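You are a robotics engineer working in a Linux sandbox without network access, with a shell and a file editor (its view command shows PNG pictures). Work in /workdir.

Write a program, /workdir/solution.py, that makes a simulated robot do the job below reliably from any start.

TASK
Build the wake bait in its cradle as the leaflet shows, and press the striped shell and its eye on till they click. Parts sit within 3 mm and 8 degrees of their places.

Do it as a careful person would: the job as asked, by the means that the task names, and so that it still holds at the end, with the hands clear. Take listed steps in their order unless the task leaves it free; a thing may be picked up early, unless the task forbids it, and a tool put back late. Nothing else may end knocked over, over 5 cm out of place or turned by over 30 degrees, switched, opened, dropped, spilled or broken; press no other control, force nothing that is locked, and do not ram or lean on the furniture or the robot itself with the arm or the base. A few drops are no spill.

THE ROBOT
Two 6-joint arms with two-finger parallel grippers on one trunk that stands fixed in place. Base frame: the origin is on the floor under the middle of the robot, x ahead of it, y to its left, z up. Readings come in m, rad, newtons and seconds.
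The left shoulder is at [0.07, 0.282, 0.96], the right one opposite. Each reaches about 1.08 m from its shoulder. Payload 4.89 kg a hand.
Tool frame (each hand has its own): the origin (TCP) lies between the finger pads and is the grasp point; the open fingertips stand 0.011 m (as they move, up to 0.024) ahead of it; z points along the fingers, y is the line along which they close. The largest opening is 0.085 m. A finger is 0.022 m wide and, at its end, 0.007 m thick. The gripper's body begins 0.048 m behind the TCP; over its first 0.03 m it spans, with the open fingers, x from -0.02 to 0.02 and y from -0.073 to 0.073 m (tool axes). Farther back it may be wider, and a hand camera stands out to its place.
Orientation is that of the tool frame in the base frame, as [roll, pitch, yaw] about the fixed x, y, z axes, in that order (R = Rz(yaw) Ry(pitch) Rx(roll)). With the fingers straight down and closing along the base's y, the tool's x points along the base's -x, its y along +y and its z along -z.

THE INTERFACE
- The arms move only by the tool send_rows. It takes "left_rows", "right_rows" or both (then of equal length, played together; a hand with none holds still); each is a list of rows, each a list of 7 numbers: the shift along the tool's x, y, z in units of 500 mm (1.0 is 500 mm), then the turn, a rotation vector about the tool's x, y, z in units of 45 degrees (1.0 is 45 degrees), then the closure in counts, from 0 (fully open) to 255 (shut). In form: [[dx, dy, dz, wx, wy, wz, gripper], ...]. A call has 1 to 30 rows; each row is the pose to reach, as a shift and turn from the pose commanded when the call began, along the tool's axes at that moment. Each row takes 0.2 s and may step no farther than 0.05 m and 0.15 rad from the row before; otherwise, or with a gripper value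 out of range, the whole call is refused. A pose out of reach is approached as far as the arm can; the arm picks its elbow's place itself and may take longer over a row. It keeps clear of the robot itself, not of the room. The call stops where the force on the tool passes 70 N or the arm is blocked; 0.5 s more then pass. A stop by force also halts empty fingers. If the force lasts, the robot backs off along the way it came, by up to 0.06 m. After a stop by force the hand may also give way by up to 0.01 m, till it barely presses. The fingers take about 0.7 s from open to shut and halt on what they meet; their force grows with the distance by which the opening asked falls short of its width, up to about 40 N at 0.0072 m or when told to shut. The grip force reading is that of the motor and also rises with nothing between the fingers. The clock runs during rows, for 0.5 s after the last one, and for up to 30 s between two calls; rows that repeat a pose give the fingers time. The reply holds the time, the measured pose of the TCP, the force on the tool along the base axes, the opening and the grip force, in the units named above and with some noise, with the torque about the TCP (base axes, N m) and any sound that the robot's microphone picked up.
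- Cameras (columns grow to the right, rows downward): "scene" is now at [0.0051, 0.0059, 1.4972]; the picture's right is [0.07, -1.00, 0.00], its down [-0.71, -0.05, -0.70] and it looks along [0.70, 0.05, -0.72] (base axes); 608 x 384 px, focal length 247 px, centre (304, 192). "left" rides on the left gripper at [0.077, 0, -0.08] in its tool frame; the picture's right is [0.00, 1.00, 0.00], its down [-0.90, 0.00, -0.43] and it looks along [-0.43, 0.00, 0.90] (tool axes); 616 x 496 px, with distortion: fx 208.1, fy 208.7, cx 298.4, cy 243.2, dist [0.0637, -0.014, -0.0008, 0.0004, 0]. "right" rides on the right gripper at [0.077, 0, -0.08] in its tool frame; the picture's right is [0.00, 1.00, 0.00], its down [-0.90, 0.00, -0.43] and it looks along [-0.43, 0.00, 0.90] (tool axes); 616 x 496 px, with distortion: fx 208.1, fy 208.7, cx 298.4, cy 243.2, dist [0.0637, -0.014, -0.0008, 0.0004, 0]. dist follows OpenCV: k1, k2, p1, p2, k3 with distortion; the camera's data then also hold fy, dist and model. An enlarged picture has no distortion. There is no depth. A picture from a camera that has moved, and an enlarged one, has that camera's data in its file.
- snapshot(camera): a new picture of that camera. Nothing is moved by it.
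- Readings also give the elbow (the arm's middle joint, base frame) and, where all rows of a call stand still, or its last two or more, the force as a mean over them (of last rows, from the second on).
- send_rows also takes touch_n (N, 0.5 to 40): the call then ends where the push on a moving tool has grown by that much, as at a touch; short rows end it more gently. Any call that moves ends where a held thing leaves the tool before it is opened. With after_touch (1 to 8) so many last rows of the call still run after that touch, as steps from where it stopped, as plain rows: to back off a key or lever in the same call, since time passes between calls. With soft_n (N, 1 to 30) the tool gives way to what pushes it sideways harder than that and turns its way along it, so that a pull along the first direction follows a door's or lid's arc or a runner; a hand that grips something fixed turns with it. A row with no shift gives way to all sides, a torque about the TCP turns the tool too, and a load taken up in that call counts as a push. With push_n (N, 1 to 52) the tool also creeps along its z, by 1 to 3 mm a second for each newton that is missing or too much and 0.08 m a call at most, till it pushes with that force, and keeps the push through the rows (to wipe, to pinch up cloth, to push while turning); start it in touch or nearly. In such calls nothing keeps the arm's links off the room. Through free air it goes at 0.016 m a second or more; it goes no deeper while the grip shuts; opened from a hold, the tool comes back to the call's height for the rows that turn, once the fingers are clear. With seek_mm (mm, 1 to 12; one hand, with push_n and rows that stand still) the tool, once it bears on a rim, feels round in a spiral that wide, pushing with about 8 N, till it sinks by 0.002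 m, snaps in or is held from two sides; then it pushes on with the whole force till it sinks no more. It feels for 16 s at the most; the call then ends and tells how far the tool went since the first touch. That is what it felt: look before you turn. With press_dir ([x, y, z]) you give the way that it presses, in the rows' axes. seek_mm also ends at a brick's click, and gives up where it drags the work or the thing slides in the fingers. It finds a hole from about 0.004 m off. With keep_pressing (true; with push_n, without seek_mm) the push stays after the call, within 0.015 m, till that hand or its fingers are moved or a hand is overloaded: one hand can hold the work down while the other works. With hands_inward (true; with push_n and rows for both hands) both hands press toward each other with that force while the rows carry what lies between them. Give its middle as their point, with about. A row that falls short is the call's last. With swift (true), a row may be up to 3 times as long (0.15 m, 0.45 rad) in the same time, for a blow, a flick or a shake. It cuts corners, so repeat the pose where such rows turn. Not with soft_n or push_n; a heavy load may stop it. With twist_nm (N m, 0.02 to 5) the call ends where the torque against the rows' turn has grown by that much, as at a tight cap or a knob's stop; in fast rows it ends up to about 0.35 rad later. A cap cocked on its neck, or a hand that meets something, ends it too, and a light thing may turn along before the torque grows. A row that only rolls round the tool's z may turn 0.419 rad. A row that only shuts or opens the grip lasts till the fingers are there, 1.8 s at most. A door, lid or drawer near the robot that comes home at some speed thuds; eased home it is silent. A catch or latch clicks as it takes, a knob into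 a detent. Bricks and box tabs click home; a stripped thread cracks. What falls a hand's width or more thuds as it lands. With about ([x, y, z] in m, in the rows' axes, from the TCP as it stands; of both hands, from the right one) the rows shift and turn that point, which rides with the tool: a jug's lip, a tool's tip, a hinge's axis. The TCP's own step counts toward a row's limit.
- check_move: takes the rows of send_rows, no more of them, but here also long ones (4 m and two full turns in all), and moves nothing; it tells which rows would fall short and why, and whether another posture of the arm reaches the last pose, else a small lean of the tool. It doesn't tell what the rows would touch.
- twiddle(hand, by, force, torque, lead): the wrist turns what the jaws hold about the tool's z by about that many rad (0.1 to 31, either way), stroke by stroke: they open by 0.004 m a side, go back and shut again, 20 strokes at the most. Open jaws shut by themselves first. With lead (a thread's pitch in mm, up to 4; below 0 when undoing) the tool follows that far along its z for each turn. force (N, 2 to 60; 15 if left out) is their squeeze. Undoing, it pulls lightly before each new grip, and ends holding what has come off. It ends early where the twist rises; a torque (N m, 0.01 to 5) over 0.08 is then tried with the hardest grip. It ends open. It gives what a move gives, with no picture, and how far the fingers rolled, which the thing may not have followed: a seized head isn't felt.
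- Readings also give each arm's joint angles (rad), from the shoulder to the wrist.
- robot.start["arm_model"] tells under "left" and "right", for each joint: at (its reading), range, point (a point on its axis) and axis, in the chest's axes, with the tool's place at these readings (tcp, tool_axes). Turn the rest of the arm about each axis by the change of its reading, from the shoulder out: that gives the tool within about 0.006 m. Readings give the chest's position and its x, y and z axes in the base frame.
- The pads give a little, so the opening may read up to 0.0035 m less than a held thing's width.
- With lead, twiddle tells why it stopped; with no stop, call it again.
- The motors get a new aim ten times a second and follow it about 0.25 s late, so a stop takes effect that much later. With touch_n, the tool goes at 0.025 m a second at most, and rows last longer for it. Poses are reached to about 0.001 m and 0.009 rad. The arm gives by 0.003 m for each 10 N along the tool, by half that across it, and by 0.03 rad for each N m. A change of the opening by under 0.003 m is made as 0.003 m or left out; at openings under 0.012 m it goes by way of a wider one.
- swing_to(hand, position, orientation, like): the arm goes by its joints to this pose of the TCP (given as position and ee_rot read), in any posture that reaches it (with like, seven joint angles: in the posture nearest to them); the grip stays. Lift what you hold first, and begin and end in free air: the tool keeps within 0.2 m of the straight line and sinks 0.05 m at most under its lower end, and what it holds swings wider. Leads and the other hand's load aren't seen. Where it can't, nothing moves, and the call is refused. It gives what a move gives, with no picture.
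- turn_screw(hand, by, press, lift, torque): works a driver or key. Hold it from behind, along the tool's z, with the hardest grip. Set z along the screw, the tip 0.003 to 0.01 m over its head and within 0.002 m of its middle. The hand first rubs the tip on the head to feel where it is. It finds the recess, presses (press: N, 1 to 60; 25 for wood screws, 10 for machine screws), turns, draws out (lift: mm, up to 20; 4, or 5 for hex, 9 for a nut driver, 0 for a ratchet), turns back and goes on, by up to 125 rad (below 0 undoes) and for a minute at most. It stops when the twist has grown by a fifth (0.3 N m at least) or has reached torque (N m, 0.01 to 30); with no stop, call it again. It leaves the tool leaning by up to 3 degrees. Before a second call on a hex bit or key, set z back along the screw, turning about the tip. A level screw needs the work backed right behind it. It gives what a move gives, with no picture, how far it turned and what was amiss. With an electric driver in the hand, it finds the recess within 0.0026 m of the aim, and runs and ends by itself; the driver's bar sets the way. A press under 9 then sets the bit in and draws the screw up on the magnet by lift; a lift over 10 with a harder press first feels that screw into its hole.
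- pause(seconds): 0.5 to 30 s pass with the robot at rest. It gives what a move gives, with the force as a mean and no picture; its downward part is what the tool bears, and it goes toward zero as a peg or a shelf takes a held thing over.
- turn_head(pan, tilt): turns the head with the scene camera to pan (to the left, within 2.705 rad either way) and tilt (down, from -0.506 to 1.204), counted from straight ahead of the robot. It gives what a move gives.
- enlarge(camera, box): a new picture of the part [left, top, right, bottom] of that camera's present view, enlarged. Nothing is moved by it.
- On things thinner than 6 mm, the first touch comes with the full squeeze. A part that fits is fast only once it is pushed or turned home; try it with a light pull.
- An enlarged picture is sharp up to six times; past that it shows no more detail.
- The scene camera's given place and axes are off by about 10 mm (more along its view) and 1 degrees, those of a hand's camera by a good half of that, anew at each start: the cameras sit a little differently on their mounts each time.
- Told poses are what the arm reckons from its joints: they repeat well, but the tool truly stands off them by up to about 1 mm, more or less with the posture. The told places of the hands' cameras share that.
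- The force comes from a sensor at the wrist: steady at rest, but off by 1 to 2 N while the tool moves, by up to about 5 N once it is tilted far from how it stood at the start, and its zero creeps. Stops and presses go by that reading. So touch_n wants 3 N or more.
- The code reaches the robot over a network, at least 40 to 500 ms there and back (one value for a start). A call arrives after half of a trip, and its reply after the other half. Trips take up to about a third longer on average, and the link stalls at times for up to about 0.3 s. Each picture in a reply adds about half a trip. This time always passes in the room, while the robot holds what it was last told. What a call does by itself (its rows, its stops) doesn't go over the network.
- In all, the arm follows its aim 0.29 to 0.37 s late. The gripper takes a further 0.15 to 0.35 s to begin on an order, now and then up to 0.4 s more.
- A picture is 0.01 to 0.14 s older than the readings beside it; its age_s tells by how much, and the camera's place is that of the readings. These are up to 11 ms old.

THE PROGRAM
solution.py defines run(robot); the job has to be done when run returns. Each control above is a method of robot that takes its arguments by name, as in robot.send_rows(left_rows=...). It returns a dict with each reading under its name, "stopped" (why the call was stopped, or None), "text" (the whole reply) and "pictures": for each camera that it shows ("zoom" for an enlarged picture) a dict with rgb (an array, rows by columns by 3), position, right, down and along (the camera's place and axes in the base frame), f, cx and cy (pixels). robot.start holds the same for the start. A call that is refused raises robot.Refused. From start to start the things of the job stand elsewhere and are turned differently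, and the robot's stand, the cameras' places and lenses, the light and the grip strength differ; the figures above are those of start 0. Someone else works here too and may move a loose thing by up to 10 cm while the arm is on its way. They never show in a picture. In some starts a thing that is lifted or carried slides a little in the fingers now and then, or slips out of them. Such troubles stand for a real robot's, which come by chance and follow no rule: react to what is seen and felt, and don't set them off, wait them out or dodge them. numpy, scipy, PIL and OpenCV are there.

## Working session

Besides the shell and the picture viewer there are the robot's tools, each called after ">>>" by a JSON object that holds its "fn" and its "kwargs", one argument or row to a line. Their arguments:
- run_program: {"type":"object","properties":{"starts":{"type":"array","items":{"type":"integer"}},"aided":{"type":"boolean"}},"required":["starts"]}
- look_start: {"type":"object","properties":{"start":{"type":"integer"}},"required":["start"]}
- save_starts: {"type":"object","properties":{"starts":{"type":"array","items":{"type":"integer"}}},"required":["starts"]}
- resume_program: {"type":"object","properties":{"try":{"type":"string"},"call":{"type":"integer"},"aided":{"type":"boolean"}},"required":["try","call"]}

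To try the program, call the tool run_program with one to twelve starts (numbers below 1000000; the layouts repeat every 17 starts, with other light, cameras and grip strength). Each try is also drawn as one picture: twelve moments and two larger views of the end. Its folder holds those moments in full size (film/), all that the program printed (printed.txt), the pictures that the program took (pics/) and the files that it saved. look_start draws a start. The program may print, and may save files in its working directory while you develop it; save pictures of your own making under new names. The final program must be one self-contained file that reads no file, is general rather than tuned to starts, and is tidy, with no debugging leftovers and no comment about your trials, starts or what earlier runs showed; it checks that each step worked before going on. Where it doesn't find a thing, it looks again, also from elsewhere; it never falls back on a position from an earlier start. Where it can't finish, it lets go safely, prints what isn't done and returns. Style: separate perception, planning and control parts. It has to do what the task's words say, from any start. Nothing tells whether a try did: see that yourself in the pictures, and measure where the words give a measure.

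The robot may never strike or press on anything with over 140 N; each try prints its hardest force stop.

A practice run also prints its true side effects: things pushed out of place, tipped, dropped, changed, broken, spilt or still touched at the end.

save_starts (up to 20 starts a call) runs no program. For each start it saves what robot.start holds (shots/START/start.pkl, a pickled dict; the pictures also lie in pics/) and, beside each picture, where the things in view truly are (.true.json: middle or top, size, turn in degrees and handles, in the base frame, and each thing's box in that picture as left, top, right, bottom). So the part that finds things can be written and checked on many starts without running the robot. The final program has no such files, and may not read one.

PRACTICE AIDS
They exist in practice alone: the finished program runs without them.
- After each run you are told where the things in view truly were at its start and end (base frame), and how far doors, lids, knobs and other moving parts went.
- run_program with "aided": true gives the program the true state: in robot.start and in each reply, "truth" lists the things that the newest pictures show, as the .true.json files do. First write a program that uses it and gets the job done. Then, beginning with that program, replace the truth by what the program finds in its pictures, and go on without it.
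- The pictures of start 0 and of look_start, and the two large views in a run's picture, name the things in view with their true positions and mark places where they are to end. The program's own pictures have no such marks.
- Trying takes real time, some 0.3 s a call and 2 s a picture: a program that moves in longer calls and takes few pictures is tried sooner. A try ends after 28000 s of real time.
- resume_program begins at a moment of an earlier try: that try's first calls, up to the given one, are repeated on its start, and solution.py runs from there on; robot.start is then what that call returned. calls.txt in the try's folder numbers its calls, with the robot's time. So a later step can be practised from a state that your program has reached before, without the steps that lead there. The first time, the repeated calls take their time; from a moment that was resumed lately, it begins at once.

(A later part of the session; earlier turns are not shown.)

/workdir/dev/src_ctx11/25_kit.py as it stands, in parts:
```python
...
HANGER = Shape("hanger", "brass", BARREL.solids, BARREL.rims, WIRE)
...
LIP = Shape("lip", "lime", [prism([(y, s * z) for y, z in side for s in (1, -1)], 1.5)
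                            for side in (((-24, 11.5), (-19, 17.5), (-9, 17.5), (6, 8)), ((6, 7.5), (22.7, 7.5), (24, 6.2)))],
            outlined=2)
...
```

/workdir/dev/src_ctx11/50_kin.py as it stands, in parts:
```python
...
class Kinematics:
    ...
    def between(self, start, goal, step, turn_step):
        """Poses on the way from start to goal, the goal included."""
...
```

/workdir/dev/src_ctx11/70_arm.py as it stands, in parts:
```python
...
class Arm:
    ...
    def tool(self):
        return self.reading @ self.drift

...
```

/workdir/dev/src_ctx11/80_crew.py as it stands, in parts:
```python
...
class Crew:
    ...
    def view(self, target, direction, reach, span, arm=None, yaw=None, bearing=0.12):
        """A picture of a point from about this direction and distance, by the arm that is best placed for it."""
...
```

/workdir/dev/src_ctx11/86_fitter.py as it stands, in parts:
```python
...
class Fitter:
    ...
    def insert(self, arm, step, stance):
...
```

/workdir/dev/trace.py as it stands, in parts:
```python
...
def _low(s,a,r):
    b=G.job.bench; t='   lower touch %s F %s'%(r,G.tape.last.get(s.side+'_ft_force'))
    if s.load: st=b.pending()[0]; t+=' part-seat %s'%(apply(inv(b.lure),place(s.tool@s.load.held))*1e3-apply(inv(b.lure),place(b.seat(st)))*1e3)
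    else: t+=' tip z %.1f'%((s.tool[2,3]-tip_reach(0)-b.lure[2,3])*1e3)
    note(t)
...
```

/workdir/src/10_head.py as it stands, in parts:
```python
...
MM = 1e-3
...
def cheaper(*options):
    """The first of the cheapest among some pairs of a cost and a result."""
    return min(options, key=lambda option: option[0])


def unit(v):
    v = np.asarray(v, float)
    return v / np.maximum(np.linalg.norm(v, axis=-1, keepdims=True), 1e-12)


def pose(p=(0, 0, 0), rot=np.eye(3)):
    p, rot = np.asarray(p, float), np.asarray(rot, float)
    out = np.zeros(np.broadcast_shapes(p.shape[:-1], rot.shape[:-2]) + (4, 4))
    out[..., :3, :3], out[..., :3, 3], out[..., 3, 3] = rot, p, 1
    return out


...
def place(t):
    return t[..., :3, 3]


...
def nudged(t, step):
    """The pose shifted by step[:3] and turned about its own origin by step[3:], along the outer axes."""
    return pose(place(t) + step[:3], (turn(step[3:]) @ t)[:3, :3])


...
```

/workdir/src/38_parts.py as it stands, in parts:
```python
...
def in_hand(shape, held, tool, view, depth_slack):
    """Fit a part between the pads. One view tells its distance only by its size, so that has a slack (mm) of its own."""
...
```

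```bash
cd /workdir; python3 - <<'EOF'
import sys; sys.path.insert(0,'/workdir/dev'); from ed import *
between('src/38_parts.py','def in_hand(',None,'''def in_hand(shape, held, tool, view, depth_slack):
    """Fit a part between the pads.

    One view tells its distance only by its size, so that has a slack (mm) of its own; of the edge-on lip it tells next to nothing.
    """
    at, pad_axis = tool @ held, tool[:3, 1]
    across = unit(np.cross(pad_axis, place(at) - view.origin))
    frame, roll = pose(rot=np.c_[across, pad_axis, np.cross(across, pad_axis)]), 5 if shape is HANGER else 1.5

    def fitted(guess, depth, method=fit):
        slack = (2, 0.7, 0.3, roll, 2.5, roll) if shape is LIP else (2, 0.7, depth, roll, 5, roll)
        return method(shape, guess, [view], (2.4, 1.2, 0.6, 0.3), slack, frame=frame)

    def slid_by(slide, tilt):
        found = fitted(nudged(at, np.r_[slide * 3.5 * MM * across, tilt * min(0.3, 7 * MM / shape.size) * pad_axis]), 3)
        return 0.015 * abs(slide) + 0.05 * abs(tilt) - found.support, found

    kept = fitted(at, depth_slack, refit)
    _, slid = cheaper(*itertools.starmap(slid_by, itertools.product(range(-2, 3), range(-1, 2))))
    if abs((place(kept.pose) - place(at)) @ across) < MM and kept.support > slid.support - 0.12:
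        return kept
    return fitted(slid.pose, 1, refit) if shape is HANGER else slid


''')
EOF
for r in runs/02[7-9]_* runs/03*; do if grep -q "insert.*striped" $r/trace.txt; then echo "== $r"; sed -n '/insert.*striped/,/pick.*eye/p' $r/trace.txt | grep -E "lower|push|heard|STOP|!!|sits|insert|refit_base|in hand" | sed -E 's/^\[ *([0-9]+) +[0-9]+\] */\1 /; s/lower touch/lt/; s/part-seat//' | cut -c1-150 | head -34; fi; done
```

```text
== runs/027_start10
398 insert right <striped shell> (lean -1/-2 yaw 90 w51 o55)
400 in hand striped shell 0.97 [-6.6  0.4 22.5] rpy [179.7   0.4  -0. ] change [0.28 0.09 0.32] [-0.2 -0.7  0.2] TRUE e8.7 t3
401 fit refit_base pocketed shell 0.99 moved [0.2 0.3 0. ] rpy [ 1.3 -0.   0. ] 
408 lt True F [-0.5, 0.2, 0.4]  [-0.25  0.04  3.69]
411 lt True F [-1.1, -0.6, 0.4]  [ 0.34 -0.17  7.37]
417 lt True F [-0.7, 0.2, 0.8]  [-0.77  0.81  3.57]
420 lt True F [-0.6, 0.2, 0.4]  [ 1.01 -0.04  8.07]
423 lt False F [-1.6, -0.3, 2.5]  [-1.57 -0.3   0.47]
426 fit sits striped shell 0.92 moved [-0.2  0.1  0.3] rpy [ 0.2 -0.   0.3] 
431 lt True F [-0.7, -0.3, 1.9] tip z 19.4
432 push (10,) [0.2, -0.1, 8.8] z 19.2
433 push (16,) [-0.8, 0.6, 16.6] z 19.1
434 push (24,) [-1.9, 2.0, 23.9] z 18.3
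435 heard snap
435 push (32,) [-3.7, 2.4, 31.9] z 17.8
== runs/027_start2
425 insert right <striped shell> (lean 0/4 yaw -89 w53 o57)
428 in hand striped shell 0.86 [-8.5  0.1 23.1] rpy [ 180.     0.1 -180. ] change [-0.05  0.35 -0.18] [-0.8 -0.1  0.2] TRUE e9.4 t5
429 fit refit_base pocketed shell 0.94 moved [0.2 0.7 0.4] rpy [ 0.1  0.2 -0.1] 
433 lt False F [-0.6, -0.7, 3.4]  [ 0.27  0.49 -0.31]
436 fit sits striped shell 0.97 moved [-0.3 -0.7  0.6] rpy [ 1.1 -0.1  0.9] 
441 lt True F [0.4, -0.5, 1.0] tip z 18.8
442 push (10,) [0.4, 0.2, 9.5] z 18.6
443 push (16,) [-0.7, 1.3, 16.5] z 18.7
444 push (24,) [-1.9, 2.2, 23.7] z 18.7
445 push (32,) [-2.3, 2.5, 31.1] z 18.6
446 heard snap
446 push (42,) [-4.1, 4.0, 41.8] z 17.6
== runs/028_start0
577 insert right <striped shell> (lean 0/-1 yaw -179 w53 o57)
579 in hand striped shell 0.96 [ 8.3  0.4 22.4] rpy [179.9  -0.6  -0.3] change [ 0.26 -0.08 -0.13] [-0.  -1.2  0.3] TRUE e9.5 t3
580 fit refit_base pocketed shell 0.97 moved [0.3 0.2 0.1] rpy [ 1.  -0.   0.1] 
586 lt True F [0.8, -0.7, 1.2]  [0.57 0.17 5.56]
588 lt True F [1.0, -0.7, 1.6]  [0.28 0.38 5.55]
591 lt False F [1.1, -1.1, 2.6]  [-0.78  0.09 -0.73]
594 fit sits striped shell 0.87 moved [-0.9  0.1 -0.9] rpy [0.2 0.2 0.2] 
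600 lt True F [-0.5, 0.7, 2.5] tip z 18.7
601 push (10,) [-1.9, 1.1, 9.8] z 18.6
602 push (16,) [-3.5, 1.2, 15.4] z 18.5
603 push (24,) [-5.0, 2.7, 22.9] z 18.4
604 heard snap
604 push (32,) [-7.5, 5.6, 32.4] z 17.5
== runs/028_start4
649 insert right <striped shell> (lean 0/-2 yaw 90 w53 o57)
652 in hand striped shell 0.80 [ 8.3 -0.5 22.6] rpy [180.    1.4  -0.1] change [0.16 0.05 0.16] [-0.1  0.8 -0.1] TRUE e9.6 t2
653 fit refit_base pocketed shell 0.97 moved [0.8 0.9 0.2] rpy [ 1.9 -0.   0. ] 
656 lt True F [0.9, 0.2, 1.4]  [-0.18 -0.19 -0.65]
659 fit sits striped shell 0.97 moved [-0.1  0.3  0.4] rpy [-0.5 -0.2 -0.4] 
664 lt True F [0.0, -0.2, 0.3] tip z 19.1
665 push (10,) [0.0, 0.0, 10.4] z 18.9
666 push (16,) [-0.6, 0.8, 16.1] z 18.7
667 heard snap
667 push (24,) [-2.1, 1.8, 25.2] z 17.5
== runs/028_start7
461 insert right <striped shell> (lean 0/-1 yaw 89 w53 o57)
463 in hand striped shell 0.89 [ 8.3 -0.1 23.9] rpy [-179.9   -0.3    0.2] change [0.23 0.43 1.37] [-0.1 -0.4 -0.1] TRUE e10.4 t2
464 fit refit_base pocketed shell 0.93 moved [-0.6  0.8  0.2] rpy [0.2 0.  0. ] 
468 lt False F [-0.3, -0.1, 3.6]  [ 0.08  0.11 -1.13]
471 fit sits striped shell 0.98 moved [-0.2  0.1  0.6] rpy [ 0.8 -0.6  0.2] 
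476 lt True F [0.3, -0.1, -0.1] tip z 18.4
477 push (10,) [0.3, 0.2, 10.2] z 18.2
478 push (16,) [-0.1, -0.4, 15.4] z 18.1
479 push (24,) [-1.5, 1.9, 23.8] z 18.2
480 heard snap
480 push (32,) [-2.7, 2.8, 31.3] z 17.1
== runs/028_start8
607 insert left <striped shell> (lean 0/2 yaw -90 w53 o57)
609 in hand striped shell 0.87 [-21.7  -0.4  23.6] rpy [ 179.8   -0.6 -179.7] change [ 0.29 -0.36  0.84] [-0.   1.1  0.3] TRUE e9.4 t2
609 insert left <striped shell> (lean 0/2 yaw -90 w53 o57)
611 in hand striped shell 0.92 [-21.6  -0.5  23.7] rpy [ 179.8   -0.7 -179.7] change [ 0.01 -0.05  0.11] [0.  0.1 0. ] TRUE e10.3 t3
612 fit refit_base pocketed shell 0.99 moved [-0.   0.3  0.3] rpy [ 0.1  0.1 -0.1] 
615 lt True F [-0.3, 0.0, 0.6]  [-0.14 -0.1  -0.22]
618 fit sits striped shell 0.91 moved [-0.3  0.2  0.6] rpy [ 1.2 -0.   0. ] 
623 lt True F [0.2, -0.1, 1.7] tip z 18.8
624 push (10,) [0.9, 0.2, 11.0] z 18.6
625 push (16,) [-0.6, -1.0, 17.0] z 18.7
626 push (24,) [-0.8, 1.4, 24.3] z 18.4
627 heard snap
627 push (32,) [-3.9, 1.7, 30.5] z 17.7
== runs/029_start12
406 insert left <striped shell> (lean 0/-1 yaw 90 w53 o57)
409 in hand striped shell 0.92 [ 8.9  0.  21.3] rpy [179.8   0.2   0.2] change [-0.07 -0.17 -0.63] [-0.3  0.4  0. ] TRUE e8.8 t2
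410 fit refit_base pocketed shell 0.98 moved [-0.1  0.4  0.3] rpy [ 0.5 -0.   0. ] 
415 lt True F [0.8, 0.3, -0.4]  [-0.01  0.41  0.4 ]
418 fit sits striped shell 0.93 moved [-0.4 -0.1  0.6] rpy [ 0.7 -0.3  0. ] 
422 lt True F [-0.4, -0.1, -0.9] tip z 18.7
423 push (10,) [-0.3, 0.3, 10.6] z 18.4
424 push (16,) [-1.0, -0.7, 15.9] z 18.3
425 heard snap
425 push (24,) [-1.7, 1.4, 23.7] z 17.2
== runs/029_start3
504 insert right <striped shell> (lean 0/-1 yaw -89 w53 o57)
506 STOPPED stopped in row 15 (right hand): the held thing left the tool; the commanded pose is now the measured one
506 !! insert Slip a part slipped out of the right hand
513 !! no hand gets at the striped shell
553 fit sits pocketed shell 0.93 moved [ 0.8 -1.1  1.8] rpy [-0.1  0.  -0. ] 
553 fit sits hanger 0.91 moved [ 0.   0.4 -1.2] rpy [-1.  -0.4 -1.9] TRUE e1.5 t2
553 fit sits hanger 0.90 moved [ 0.2  0.  -1.2] rpy [ 0.2  0.2 -0.6] TRUE e1.3 t178
553 fit sits hanger 0.85 moved [ 0.4  0.2 -1.2] rpy [-0.6  0.   0.9] TRUE e0.7 t178
553 fit sits hanger 0.78 moved [-0.1  0.  -0.9] rpy [ 0.8  0.1 -1.1] TRUE e1.4 t2
553 fit sits slug 0.85 moved [-0.2 -0.5 -1.1] rpy [ 0.9 -0.   0.1] TRUE e1.3 t2
553 fit sits slug 0.85 moved [ 0.1 -0.5 -1.1] rpy [ 0.6 -0.1  0.1] TRUE e1.1 t2
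553 fit sits slug 0.89 moved [-0.  -0.1 -1.2] rpy [ 1.2  0.8 -0. ] TRUE e1.1 t178
553 fit sits ball 0.80 moved [ 0.2  0.1 -0.8] rpy [0.  0.1 0.2] TRUE e1.6 t12
553 fit sits ball 0.79 moved [ 0.2  0.1 -0.6] rpy [-0.  0. -0.] TRUE e1.7 t12
553 fit sits ball 0.81 moved [ 0.2  0.1 -0.7] rpy [-0.   0.  -0.1] TRUE e1.8 t10
553 fit sits lip 0.95 moved [-0.1  0.7 -2. ] rpy [-2.3 -0.  -0.1] TRUE e0.8 t1
553 !! no hand gets at the striped shell
592 fit sits pocketed shell 0.97 moved [ 0.1 -0.1  0.2] rpy [ 0.  0. -0.] 
592 fit sits hanger 0.91 moved [ 0.1  0.3 -1.3] rpy [-1.4 -0.3 -1.7] TRUE e1.3 t2
592 fit sits hanger 0.90 moved [ 0.3 -0.1 -1.3] rpy [ 0.4  0.1 -0.6] TRUE e1.2 t178
592 fit sits hanger 0.86 moved [ 0.4  0.  -1.2] rpy [-0.8 -0.1  1. ] TRUE e0.6 t178
592 fit sits hanger 0.80 moved [-0.2 -0.1 -1. ] rpy [ 0.7  0.  -0.9] TRUE e1.3 t2
592 fit sits slug 0.83 moved [-0.3 -0.4 -1.3] rpy [ 1.1 -0.3  0.1] TRUE e1.2 t2
592 fit sits slug 0.87 moved [-0.1 -0.5 -1.2] rpy [0.8 0.6 0.1] TRUE e1.1 t2
592 fit sits slug 0.84 moved [-0.1 -0.2 -1.3] rpy [ 0.9  0.7 -0.1] TRUE e1.0 t178
592 fit sits ball 0.80 moved [ 0.1  0.1 -0.8] rpy [-0.1  0.   0.2] TRUE e1.6 t12
592 fit sits ball 0.79 moved [ 0.   0.1 -0.7] rpy [-0.1  0.1  0.1] TRUE e1.5 t12
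592 fit sits ball 0.83 moved [ 0.   0.1 -0.8] rpy [-0.1 -0.  -0.2] TRUE e1.8 t10
592 fit sits lip 0.96 moved [-0.2  0.7 -2.2] rpy [-2.4  0.  -0.1] TRUE e0.8 t1
592 !! no hand gets at the striped shell
631 fit sits pocketed shell 0.98 moved [0.1 0.  0. ] rpy [ 0.1 -0.  -0. ] 
631 fit sits hanger 0.93 moved [ 0.1  0.3 -1.3] rpy [-1.  -0.3 -1.7] TRUE e1.3 t2
631 fit sits hanger 0.93 moved [ 0.2 -0.  -1.3] rpy [ 0.2  0.  -0.7] TRUE e1.0 t178
631 fit sits hanger 0.89 moved [ 0.4  0.1 -1.3] rpy [-0.5  0.   0.9] TRUE e0.4 t178
== runs/029_start5
458 insert right <striped shell> (lean -1/2 yaw -90 w50 o54)
460 in hand striped shell 0.95 [30.8 -0.4 22.8] rpy [-179.5    1.4 -179.7] change [ 4.97 -0.16  0.75] [ 0.1 -2.6 -0.2] TRUE e9.8 t5
462 lt True F [0.0, 0.3, 1.1]  [150.14 120.44 -40.02]
479 in hand striped shell 0.93 [19.8 -0.5 23. ] rpy [ 176.9   -0.9 -179.8] change [-0.37 -0.49 -1.09] [-0.3  0.9  0.2] TRUE e8.0 t0
481 lt True F [-0.5, 0.2, 1.1]  [160.08 106.41 -41.05]
499 in hand striped shell 0.88 [ 8.2 -0.6 22.3] rpy [-179.7   -0.     0.3] change [ 0.25 -0.6  -0.69] [ 0.3 -0.   0.3] TRUE e8.6 t0
499 insert right <striped shell> (lean 0/-2 yaw 89 w53 o57)
501 in hand striped shell 0.80 [ 8.3 -0.7 22.4] rpy [-179.5   -0.2    0.3] change [ 0.16 -0.12  0.06] [ 0.2 -0.2 -0.1] TRUE e8.6 t4
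502 fit refit_base pocketed shell 0.97 moved [0.7 1.  0.4] rpy [ 2.2 -0.1  0. ] 
505 lt True F [-0.8, 0.7, 1.7]  [-0.67  0.28  4.15]
509 lt True F [-0.5, 1.3, 1.6]  [-0.03  0.66  4.05]
512 lt True F [-0.7, 1.0, 1.4]  [-0.64  0.24  1.18]
515 fit sits striped shell 0.96 moved [-0.4 -0.   0.4] rpy [-0.8 -0.5 -0.3] 
520 lt True F [0.0, 0.0, 0.6] tip z 17.4
521 push (10,) [-0.5, 0.7, 9.4] z 17.3
522 push (16,) [-0.4, 1.9, 16.3] z 17.3
523 heard snap
523 push (24,) [-0.9, 2.2, 23.8] z 16.4
649 !! insert Surprise the striped shell is not where it was
651 lt True F [1.2, 1.0, 0.5]  [ 35.09  97.73 -48.66]
== runs/029_start6
448 insert right <striped shell> (lean 0/-1 yaw 89 w53 o57)
450 in hand striped shell 0.81 [ 8.4 -0.3 23.8] rpy [-180.     0.8   -0.2] change [0.14 0.3  0.38] [-0.   1.  -0.3] TRUE e9.0 t3
451 fit refit_base pocketed shell 0.97 moved [-0.2  0.9  0.6] rpy [-0.2  0.   0. ] 
458 lt False F [0.0, 0.1, 2.2]  [ 0.44  0.13 -0.05]
461 fit sits striped shell 0.96 moved [-0.3  0.4  0.8] rpy [ 0.8 -0.8 -0.5] 
466 lt True F [0.4, -0.8, 0.4] tip z 18.6
467 push (10,) [0.8, -0.2, 10.7] z 18.2
468 push (16,) [-0.3, 0.5, 15.8] z 18.2
469 push (24,) [-1.6, -0.7, 23.4] z 17.9
470 heard snap
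470 push (32,) [-4.1, 2.5, 32.7] z 17.4
== runs/029_start9
542 insert right <striped shell> (lean 5/2 yaw -89 w53 o57)
544 in hand striped shell 0.85 [-10.8  -0.1  22.1] rpy [-179.8    6.  -179.7] change [ 0.04  0.04 -0.04] [-0.1  0.1  0. ] TRUE e8.2 t3
545 fit refit_base pocketed shell 0.92 moved [ 0.1 -0.3  0.3] rpy [ 2.3 -0.2 -0.1] 
549 lt False F [0.9, -0.2, 5.1]  [ 0.06  0.1  -0.02]
552 fit sits striped shell 0.98 moved [ 0.3 -0.   0.5] rpy [-0.9  0.1  0.3] 
557 lt True F [0.7, 0.2, 1.0] tip z 18.2
558 push (10,) [-0.2, 1.2, 9.9] z 18.0
559 push (16,) [-0.4, 2.0, 15.0] z 18.2
560 push (24,) [-1.0, 3.0, 23.7] z 17.3
561 heard snap
561 push (32,) [-2.7, 3.6, 30.7] z 16.8
== runs/030_start3
504 insert right <striped shell> (lean 0/-1 yaw -89 w53 o57)
506 STOPPED stopped in row 15 (right hand): the held thing left the tool; the commanded pose is now the measured one
506 !! insert Slip a part slipped out of the right hand
536 fit sits pocketed shell 0.97 moved [ 1.   1.3 -0.2] rpy [-0.4 -0.1  0. ] 
536 fit sits hanger 0.87 moved [-0.3  0.2 -0.6] rpy [-0.8 -0.5 -1.1] TRUE e1.0 t2
536 fit sits hanger 0.91 moved [ 0.   0.5 -0.8] rpy [ 0.5  0.7 -0.8] TRUE e1.4 t178
536 fit sits hanger 0.87 moved [-0.1  0.2 -0.3] rpy [-1.   0.6  1.1] TRUE e1.5 t178
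536 fit sits hanger 0.82 moved [-0.1  0.1 -0.5] rpy [ 1.2  0.2 -0.4] TRUE e1.9 t2
536 fit sits slug 0.82 moved [ 0.1 -0.2 -0.6] rpy [ 1.1 -0.3  0.3] TRUE e1.6 t2
536 fit sits slug 0.80 moved [ 0.3 -0.2 -0.5] rpy [ 1.   0.3 -0.1] TRUE e1.2 t2
536 fit sits slug 0.82 moved [ 0.2  0.  -0.5] rpy [0.6 0.6 0. ] TRUE e1.6 t178
536 fit sits ball 0.83 moved [ 0.4  0.4 -0.2] rpy [-0.  0.  0.] TRUE e2.5 t12
536 fit sits ball 0.76 moved [0.4 0.4 0.1] rpy [-0.1 -0.   0. ] TRUE e2.4 t12
536 fit sits ball 0.77 moved [ 0.3  0.4 -0.2] rpy [ 0.   0.  -0.1] TRUE e2.8 t10
536 fit sits lip 0.92 moved [ 0.3  0.9 -1.8] rpy [-1.6  0.1 -0. ] TRUE e1.2 t1
544 STOPPED stopped in row 4 (left hand): the held thing left the tool; the commanded pose is now the measured one
544 !! pick Slip a part slipped out of the left hand
557 fit sits pocketed shell 0.97 moved [-0.4  1.2  0. ] rpy [-0.1  0.   0. ] 
557 fit sits hanger 0.89 moved [-0.1  0.4 -1.1] rpy [-1.6 -0.6 -2.2] TRUE e1.7 t2
557 fit sits hanger 0.89 moved [ 0.2  0.3 -1.2] rpy [ 0.8  0.7 -0.5] TRUE e2.3 t178
557 fit sits hanger 0.83 moved [ 0.5  0.3 -0.9] rpy [-0.7  0.2  0.9] TRUE e1.8 t178
557 fit sits hanger 0.90 moved [ 0.2 -0.3 -0.8] rpy [ 0.7 -0.  -0.8] TRUE e2.4 t2
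557 fit sits slug 0.83 moved [ 0.  -0.4 -1. ] rpy [ 1.7 -0.6 -0. ] TRUE e2.5 t2
557 fit sits slug 0.81 moved [ 0.2 -0.5 -0.9] rpy [ 1.3  0.2 -0.2] TRUE e1.7 t2
557 fit sits slug 0.82 moved [ 0.2 -0.2 -1. ] rpy [1.2 0.4 0. ] TRUE e2.3 t178
557 fit sits ball 0.75 moved [ 0.2  0.2 -0.5] rpy [-0.1  0.  -0. ] TRUE e3.3 t12
557 fit sits ball 0.73 moved [ 0.2  0.1 -0.3] rpy [0.  0.  0.2] TRUE e3.0 t12
557 fit sits ball 0.84 moved [ 0.1  0.2 -0.8] rpy [-0.   0.1 -0.2] TRUE e3.6 t10
557 fit sits lip 0.93 moved [ 0.   0.8 -2. ] rpy [-2.2 -0.  -0.1] TRUE e2.1 t1
566 in hand striped shell 0.85 [-9.3 -0.3 22.2] rpy [-176.4   -0.1  179.9] change [-0.29 -0.33 -0.81] [-0.1  0.1 -0.1] TRUE e8.7 t15
566 insert left <striped shell> (lean 0/-2 yaw 90 w53 o57)
568 in hand striped shell 0.81 [-9.5 -0.3 22.2] rpy [-176.1   -0.2  180. ] change [-0.2  -0.    0.02] [-0.3  0.1  0. ] TRUE e8.7 t13
569 fit refit_base pocketed shell 0.97 moved [ 0.9 -0.8  0.3] rpy [ 0.6 -0.1  0.1] 
573 lt True F [-0.1, 0.1, -0.4]  [0.26 0.53 3.61]
== runs/031_start11
849 insert right <striped shell> (lean 0/2 yaw -90 w51 o55)
851 in hand striped shell 0.92 [ 5.8 -0.1 22.4] rpy [-179.9   -0.   180. ] change [ 0.03 -0.04 -0.15] [-0.   0.1 -0. ] TRUE e8.8 t3
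852 fit refit_base pocketed shell 0.93 moved [-0.3  0.7  0.3] rpy [ 0.7  0.2 -0.1] 
856 lt False F [-0.8, -0.1, 4.1]  [-0.42  0.38  0.27]
860 fit sits striped shell 0.98 moved [-0.6 -0.3  0.4] rpy [ 0.4 -0.2 -0. ] 
865 lt True F [-0.7, -1.3, 1.4] tip z 18.4
866 push (10,) [-0.8, -0.8, 10.2] z 18.3
867 push (16,) [-1.3, -1.9, 15.8] z 18.2
868 push (24,) [-2.0, -1.4, 23.6] z 18.3
869 heard snap
869 push (32,) [-2.9, -1.5, 30.4] z 17.4
== runs/031_start13
443 insert right <striped shell> (lean 0/-1 yaw 90 w53 o57)
445 in hand striped shell 0.97 [ 8.5  0.3 23.6] rpy [-179.9   -0.3    0. ] change [0.04 0.35 0.89] [ 0.  -0.4 -0. ] TRUE e10.5 t3
446 fit refit_base pocketed shell 0.99 moved [-0.4  0.   0.3] rpy [0.3 0.1 0. ] 
450 lt False F [0.3, 0.3, 1.1]  [-0.23  0.03 -1.24]
453 fit sits striped shell 0.95 moved [-0.4 -0.   0.4] rpy [ 0.6 -0.5  0.1] 
458 lt True F [-0.5, 0.5, 0.8] tip z 17.6
459 push (10,) [-0.3, 1.3, 9.6] z 17.3
460 push (16,) [-1.6, 1.9, 16.9] z 17.2
461 heard snap
461 push (24,) [-2.8, 2.9, 23.5] z 16.1
== runs/031_start14
455 insert right <striped shell> (lean 6/1 yaw 93 w50 o54)
458 in hand striped shell 0.91 [16.1 -0.3 26.2] rpy [ 179.2    6.6 -179.6] change [ 0.11 -0.22  0.74] [ 0.3 -0.1  0.1] TRUE e8.8 t1
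459 fit refit_base pocketed shell 0.92 moved [-0.3 -0.1  0.1] rpy [ 0.2  0.  -0.1] 
463 lt False F [0.2, 0.1, 4.1]  [ 0.47  0.03 -0.2 ]
466 fit sits striped shell 0.92 moved [ 0.1 -0.4 -0.2] rpy [-1.  -0.9  0.4] 
471 lt True F [-0.3, 0.6, 0.2] tip z 17.8
472 push (10,) [-2.0, 1.0, 9.9] z 17.6
473 push (16,) [-3.6, 2.2, 17.4] z 17.8
474 heard snap
474 push (24,) [-5.1, 1.4, 23.5] z 16.4
== runs/031_start16
459 insert right <striped shell> (lean 5/-2 yaw 90 w53 o57)
462 in hand striped shell 0.79 [17.8  0.2 27.7] rpy [179.9  -3.8  -0.2] change [-1.02 -0.26  2.43] [ 0.   1.3 -0.1] TRUE e8.8 t3
462 insert right <striped shell> (lean 3/-2 yaw 90 w53 o57)
464 in hand striped shell 0.91 [16.8  0.4 28.6] rpy [-180.    -4.1    0. ] change [-0.97  0.18  0.89] [ 0.1 -0.3  0.2] TRUE e9.6 t3
465 fit refit_base pocketed shell 0.99 moved [0.1 0.2 0.3] rpy [2.2 0.  0. ] 
468 lt True F [-0.8, -0.4, 1.7]  [0.07 0.27 7.31]
471 lt True F [-1.0, -0.1, 0.9]  [1.75 0.   7.48]
474 lt True F [-0.7, -0.5, 2.1]  [-1.24  0.11  3.93]
477 fit sits striped shell 0.87 moved [0.4 0.2 2.5] rpy [-1.   2.2  0.4] 
482 lt True F [0.1, -0.8, 1.2] tip z 21.6
483 push (10,) [-0.9, -0.2, 10.4] z 21.5
484 push (16,) [-0.5, 0.0, 15.6] z 21.4
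485 push (24,) [-1.7, 1.2, 24.3] z 21.1
486 push (32,) [-0.9, 0.5, 31.0] z 21.0
487 push (42,) [-3.3, 1.2, 41.2] z 20.8
488 heard snap
488 STOPPED stopped in row 3 (left hand): the force on the tool passed its limit at 111 N (the readings are from after the stop); the commanded pose i
489 !! press Surprise the left hand was stopped: stopped in row 3 (left hand): the force on the tool passed its limit at 111 N (the readings are from 
528 lt True F [0.5, -0.3, 1.3] tip z 18.4
529 push (10,) [1.0, 0.2, 9.7] z 18.2
== runs/031_start23
808 insert right <striped shell> (lean 0/-2 yaw 89 w53 o57)
810 in hand striped shell 0.93 [ 7.9 -0.3 23.8] rpy [-180.    -0.6    0.1] change [0.21 0.35 1.2 ] [ 0.1 -0.7  0. ] TRUE e9.5 t3
811 fit refit_base pocketed shell 0.93 moved [-0.5  0.6  0. ] rpy [ 0.5 -0.1  0. ] 
814 lt False F [0.2, -0.7, 2.0]  [ 0.45  0.05 -1.54]
817 fit sits striped shell 0.94 moved [-0.1  0.4  1. ] rpy [ 0.3 -0.5  0.1] 
822 lt True F [0.0, 0.7, 1.4] tip z 18.2
823 push (10,) [-0.4, 1.3, 9.7] z 18.1
824 push (16,) [-0.9, -0.5, 16.5] z 18.2
825 push (24,) [-2.0, 0.1, 25.1] z 18.1
826 heard snap
826 push (32,) [-2.4, 1.1, 30.5] z 17.0
```

```bash
cd /workdir; sed -n '/^\[ 566/,$p' runs/030_start3/trace.txt | grep -E "lower|push|heard|STOP|!!|sits striped|insert|refit_base|in hand|set_down|pick " | sed -E 's/^\[ *([0-9]+) +[0-9]+\] */\1 /; s/lower touch/lt/; s/part-seat//' | cut -c1-150 | head -90
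```

```text
566 in hand striped shell 0.85 [-9.3 -0.3 22.2] rpy [-176.4   -0.1  179.9] change [-0.29 -0.33 -0.81] [-0.1  0.1 -0.1] TRUE e8.7 t15
566 insert left <striped shell> (lean 0/-2 yaw 90 w53 o57)
568 in hand striped shell 0.81 [-9.5 -0.3 22.2] rpy [-176.1   -0.2  180. ] change [-0.2  -0.    0.02] [-0.3  0.1  0. ] TRUE e8.7 t13
569 fit refit_base pocketed shell 0.97 moved [ 0.9 -0.8  0.3] rpy [ 0.6 -0.1  0.1] 
573 lt True F [-0.1, 0.1, -0.4]  [0.26 0.53 3.61]
576 lt True F [0.2, 0.0, 1.0]  [-0.76 -0.84  3.1 ]
581 lt True F [0.6, 0.1, 0.5]  [-0.17 -0.02  3.3 ]
584 lt True F [0.5, 0.0, 0.6]  [-1.18  0.3   3.3 ]
587 lt True F [0.4, -1.0, 0.2]  [0.72 0.27 3.1 ]
590 lt True F [1.2, -0.1, 0.3]  [-0.6  -0.71  2.9 ]
593 lt True F [0.2, 0.1, -0.5]  [0.08 1.31 6.21]
596 lt True F [1.2, -2.7, -0.4]  [ 0.69 -0.37  3.5 ]
599 lt True F [0.3, 0.2, 0.5]  [-0.46  0.58  3.3 ]
602 lt True F [-0.3, 0.2, 0.5]  [-2.68  0.01  7.49]
606 lt True F [0.0, -0.3, -0.3]  [ 1.93 -0.36  5.2 ]
609 lt True F [0.2, 0.1, 0.2]  [ 0.18 -0.53  2.89]
613 lt True F [0.2, -0.4, 0.3]  [-0.08  1.23  5.82]
615 !! insert Trouble the striped shell does not go in
615 insert left <striped shell> (lean 0/-3 yaw 90 w53 o57)
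617 in hand striped shell 0.80 [-9.5 -0.4 22. ] rpy [-176.    -0.1  180. ] change [-0.01 -0.03 -0.18] [-0.1 -0.1  0. ] TRUE e8.5 t14
618 fit refit_base pocketed shell 0.98 moved [ 0.  -1.3  0.6] rpy [-2.5 -0.   0.4] 
621 lt True F [0.2, -0.2, 1.4]  [ 0.13 -0.14  4.76]
624 lt True F [0.1, -0.1, 1.6]  [-0.87  0.06  4.65]
627 lt True F [-0.1, -0.4, 0.0]  [0.04 0.19 4.07]
630 lt True F [0.2, 0.5, 0.4]  [-1.1  -0.36  3.36]
633 lt True F [-0.1, -0.3, 0.9]  [ 1.63 -0.37  8.26]
637 lt True F [0.7, -0.1, 1.0]  [-0.67 -0.94  3.5 ]
641 lt True F [0.6, 0.2, 0.5]  [ 0.32 -0.14  3.34]
647 lt True F [0.1, 0.0, 0.8]  [-0.02 -1.14  3.4 ]
653 lt True F [-0.1, 0.5, 1.4]  [-1.01  0.82  7.29]
656 lt True F [-0.2, 0.0, 0.2]  [-1.92 -0.23  8.7 ]
659 lt True F [0.7, -0.1, 0.6]  [ 2.09 -0.31  8.74]
664 lt True F [-0.3, 0.1, 0.7]  [ 0.21 -1.58  8.77]
667 lt True F [0.2, 0.2, 1.1]  [-0.57  0.94  6.77]
669 !! insert Trouble the striped shell does not go in
669 set_down left
671 lt True F [0.2, -0.4, -0.7]  [ -97.3  -123.36  -32.83]
908 pick right hanger@[731.   7. 787.] (lean 23/-10 yaw 137 w10 o21)
917 in hand hanger 0.94 [-8.   0.1 26.6] rpy [-175.8   -7.5  -30.1] change [0.33 0.06 0.23] [-0.2  1.4  0.2] TRUE e1.7 t163
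917 insert right <front belly hanger> (lean 11/-2 yaw 151 w10 o14)
919 in hand hanger 0.96 [-7.8  0.1 26.4] rpy [-176.3   -7.5  -29.5] change [ 0.15  0.05 -0.15] [-0.4  0.2  0.5] TRUE e1.3 t176
920 fit refit_base pocketed shell 0.45 moved [-0.5 -2.1  0. ] rpy [-0.3 -0.   0.8] 
927 lt True F [1.1, -1.2, 0.5]  [-1.05 -0.99 10.98]
932 lt True F [0.7, -0.6, 0.0]  [-0.84 -0.99 10.73]
937 lt True F [0.5, -1.0, 0.5]  [ 0.32  0.79 11.61]
939 lt True F [0.5, -1.1, -0.2]  [-1.33 -1.3   9.2 ]
945 lt True F [0.7, -0.6, 0.1]  [ 0.45  1.35 11.22]
948 lt True F [0.7, -0.3, 0.5]  [ 0.31 -0.18 10.24]
951 lt True F [0.3, -0.7, 1.1]  [-0.41  0.62  9.21]
956 lt True F [0.4, -1.0, 0.6]  [1.04 0.01 9.92]
961 lt True F [0.6, -1.1, 0.0]  [-1.43 -0.2   8.33]
966 lt True F [0.3, -0.5, 0.7]  [-0.77 -1.88  9.56]
970 lt True F [1.3, -0.2, 0.6]  [1.07 1.89 9.73]
973 lt True F [0.4, -1.0, 0.3]  [ 1.18 -0.88  9.86]
977 lt True F [0.5, -1.0, 0.5]  [-0.99  0.58  8.59]
979 !! insert Trouble the front belly hanger does not go in
979 insert right <front belly hanger> (lean 8/0 yaw 153 w10 o14)
981 in hand hanger 0.99 [-8.8  0.1 25.9] rpy [-171.1  -15.8  -31.8] change [-0.98 -0.   -0.54] [ 0.1 -9.7 -1.2] TRUE e1.0 t170
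981 insert right <front belly hanger> (lean 18/0 yaw 152 w10 o14)
983 in hand hanger 0.98 [-8.7  0.  25.7] rpy [-170.5  -15.5  -32. ] change [ 0.15 -0.09 -0.15] [ 0.7 -0.  -0.1] TRUE e1.1 t180
984 fit refit_base pocketed shell 0.59 moved [-0.8 -0.6  0.2] rpy [ 2.1  0.1 -1.1] 
991 lt True F [0.0, -0.5, 0.0]  [0.13 0.35 9.52]
995 lt True F [0.2, -0.6, 0.5]  [ 0.06 -0.19  8.99]
998 lt False F [0.6, -0.5, 1.8]  [0.21 0.75 1.02]
1001 pick left hanger@[717. 130. 783.] (lean 7/5 yaw -2 w10 o21)
1011 in hand hanger 0.92 [-8.7  0.1 27.2] rpy [171.3   0.1  78.4] change [1.49 0.07 0.09] [-2.7 11.6  3. ] TRUE e1.1 t7
1011 insert left <tail hanger> (lean 10/-2 yaw -10 w10 o14)
1013 in hand hanger 0.95 [-8.7  0.1 27.3] rpy [171.3   0.1  78.5] change [ 0.03 -0.    0.01] [-0.   0.   0.1] TRUE e1.4 t2
1014 fit refit_base pocketed shell 0.99 moved [1.  2.2 0.3] rpy [-0.6 -0.1 -0.7] 
1021 lt False F [0.3, -0.5, -1.2]  [-0.16  0.25  0.11]
1024 !! there is no lip to be seen
2060 !! no hand gets at the lip
```

```bash
cd /workdir; for r in runs/02[7-9]_* runs/03*; do if grep -q "insert.*<eye" $r/trace.txt; then echo "== $r: $(sed -n '/insert.*<eye/,$p' $r/trace.txt | grep -E "lower|push|heard|STOP|!!|sits" | sed -E 's/^\[ *([0-9]+) +[0-9]+\] *//; s/lower touch/lt/; s/part-seat//; s/F \[[^]]*\]//; s/\) \[[^]]*\]/)/; s/rpy.*//' | tr '\n' ';' | cut -c1-420)"; fi; done
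```

```text
== runs/027_start10: lt True   [-0.41  0.45  5.69];lt True   [0.7  1.35 1.87];lt True   [-0.29 -0.66  5.6 ];lt True   [1.16 1.91 1.75];lt True   [-1.68 -0.68  5.42];lt True   [-1.03  1.05  5.31];lt True   [ 0.08 -0.28  5.5 ];lt True   [-0.86  0.13  5.51];lt True   [0.66 0.34 5.5 ];lt True   [0.97 2.66 1.73];lt True   [-1.55 -1.29  5.72];lt True   [-1.43  1.17  5.46];lt True   [ 1.28 -0.27  5.31];!! insert Trouble the eye does not go in;l
== runs/027_start2: lt True   [-0.43  0.24  2.96];lt True   [0.67 0.8  2.75];lt False   [-0.15 -0.13 -1.07];fit sits eye 1.00 moved [-0.  -0.9 -0.3] ;lt True  tip z 26.3;push (10,) z 24.5;heard snap;push (16,) z 22.8;
== runs/028_start0: lt True   [ 0.13  0.23 -0.27];fit sits eye 1.00 moved [ 0.7 -0.5  0.6] ;lt True  tip z 25.8;heard snap;push (10,) z 24.3;
== runs/028_start4: lt False   [0.01 0.13 0.05];fit sits eye 1.00 moved [ 0.4 -0.8  0.6] ;lt True  tip z 26.2;heard snap;push (10,) z 23.8;
== runs/028_start7: lt False   [0.23 0.27 0.13];fit sits eye 1.00 moved [ 1.3 -0.3  0.7] ;lt True  tip z 25.6;heard snap;push (10,) z 23.2;
== runs/028_start8: lt True   [0.27 0.28 0.77];fit sits eye 0.98 moved [ 0.2 -0.3  0. ] ;lt True  tip z 25.9;push (10,) z 23.6;heard snap;push (16,) z 22.6;
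== runs/029_start12: lt False   [0.46 0.34 0.13];fit sits eye 0.99 moved [-0.9 -0.9  0.8] ;lt True  tip z 25.7;heard snap;push (10,) z 22.8;
== runs/029_start5: !! insert Surprise the striped shell is not where it was;lt True   [ 35.09  97.73 -48.66];lt True   [0.05 0.68 0.33];fit sits eye 1.00 moved [-1.  -0.3  0.6] ;lt True  tip z 25.5;heard snap;push (10,) z 23.8;
== runs/029_start6: lt False   [-0.31  0.1   0.42];fit sits eye 0.99 moved [-1.7  0.1  0.4] ;lt True  tip z 26.3;push (10,) z 23.7;heard snap;push (16,) z 22.4;
== runs/029_start9: lt False   [-0.37  0.05  0.56];fit sits eye 1.00 moved [-0.5  0.   0.8] ;lt True  tip z 25.8;heard snap;push (10,) z 23.1;
== runs/031_start11: lt True   [0.44 0.63 0.12];fit sits eye 1.00 moved [-0.9 -0.2  0.9] ;lt True  tip z 26.0;heard snap;push (10,) z 23.8;
== runs/031_start13: lt True   [-0.03  0.42  0.46];fit sits eye 1.00 moved [-0.4 -1.1  0.5] ;lt True  tip z 24.9;heard snap;push (10,) z 22.3;
== runs/031_start14: lt True   [ 0.14 -0.1   0.18];fit sits eye 1.00 moved [-0.5 -0.6  0.7] ;lt True  tip z 25.0;push (10,) z 22.7;heard snap;push (16,) z 21.8;
== runs/031_start16: lt False   [ 0.38  0.24 -0.2 ];fit sits eye 1.00 moved [-0.7  0.   0.3] ;lt True  tip z 26.0;heard snap;push (10,) z 24.1;
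== runs/031_start23: lt False   [ 0.18  0.18 -0.02];fit sits eye 0.98 moved [ 0.1 -0.1  0.9] ;heard snap;lt True  tip z 23.8;push (10,) z 22.8;
```

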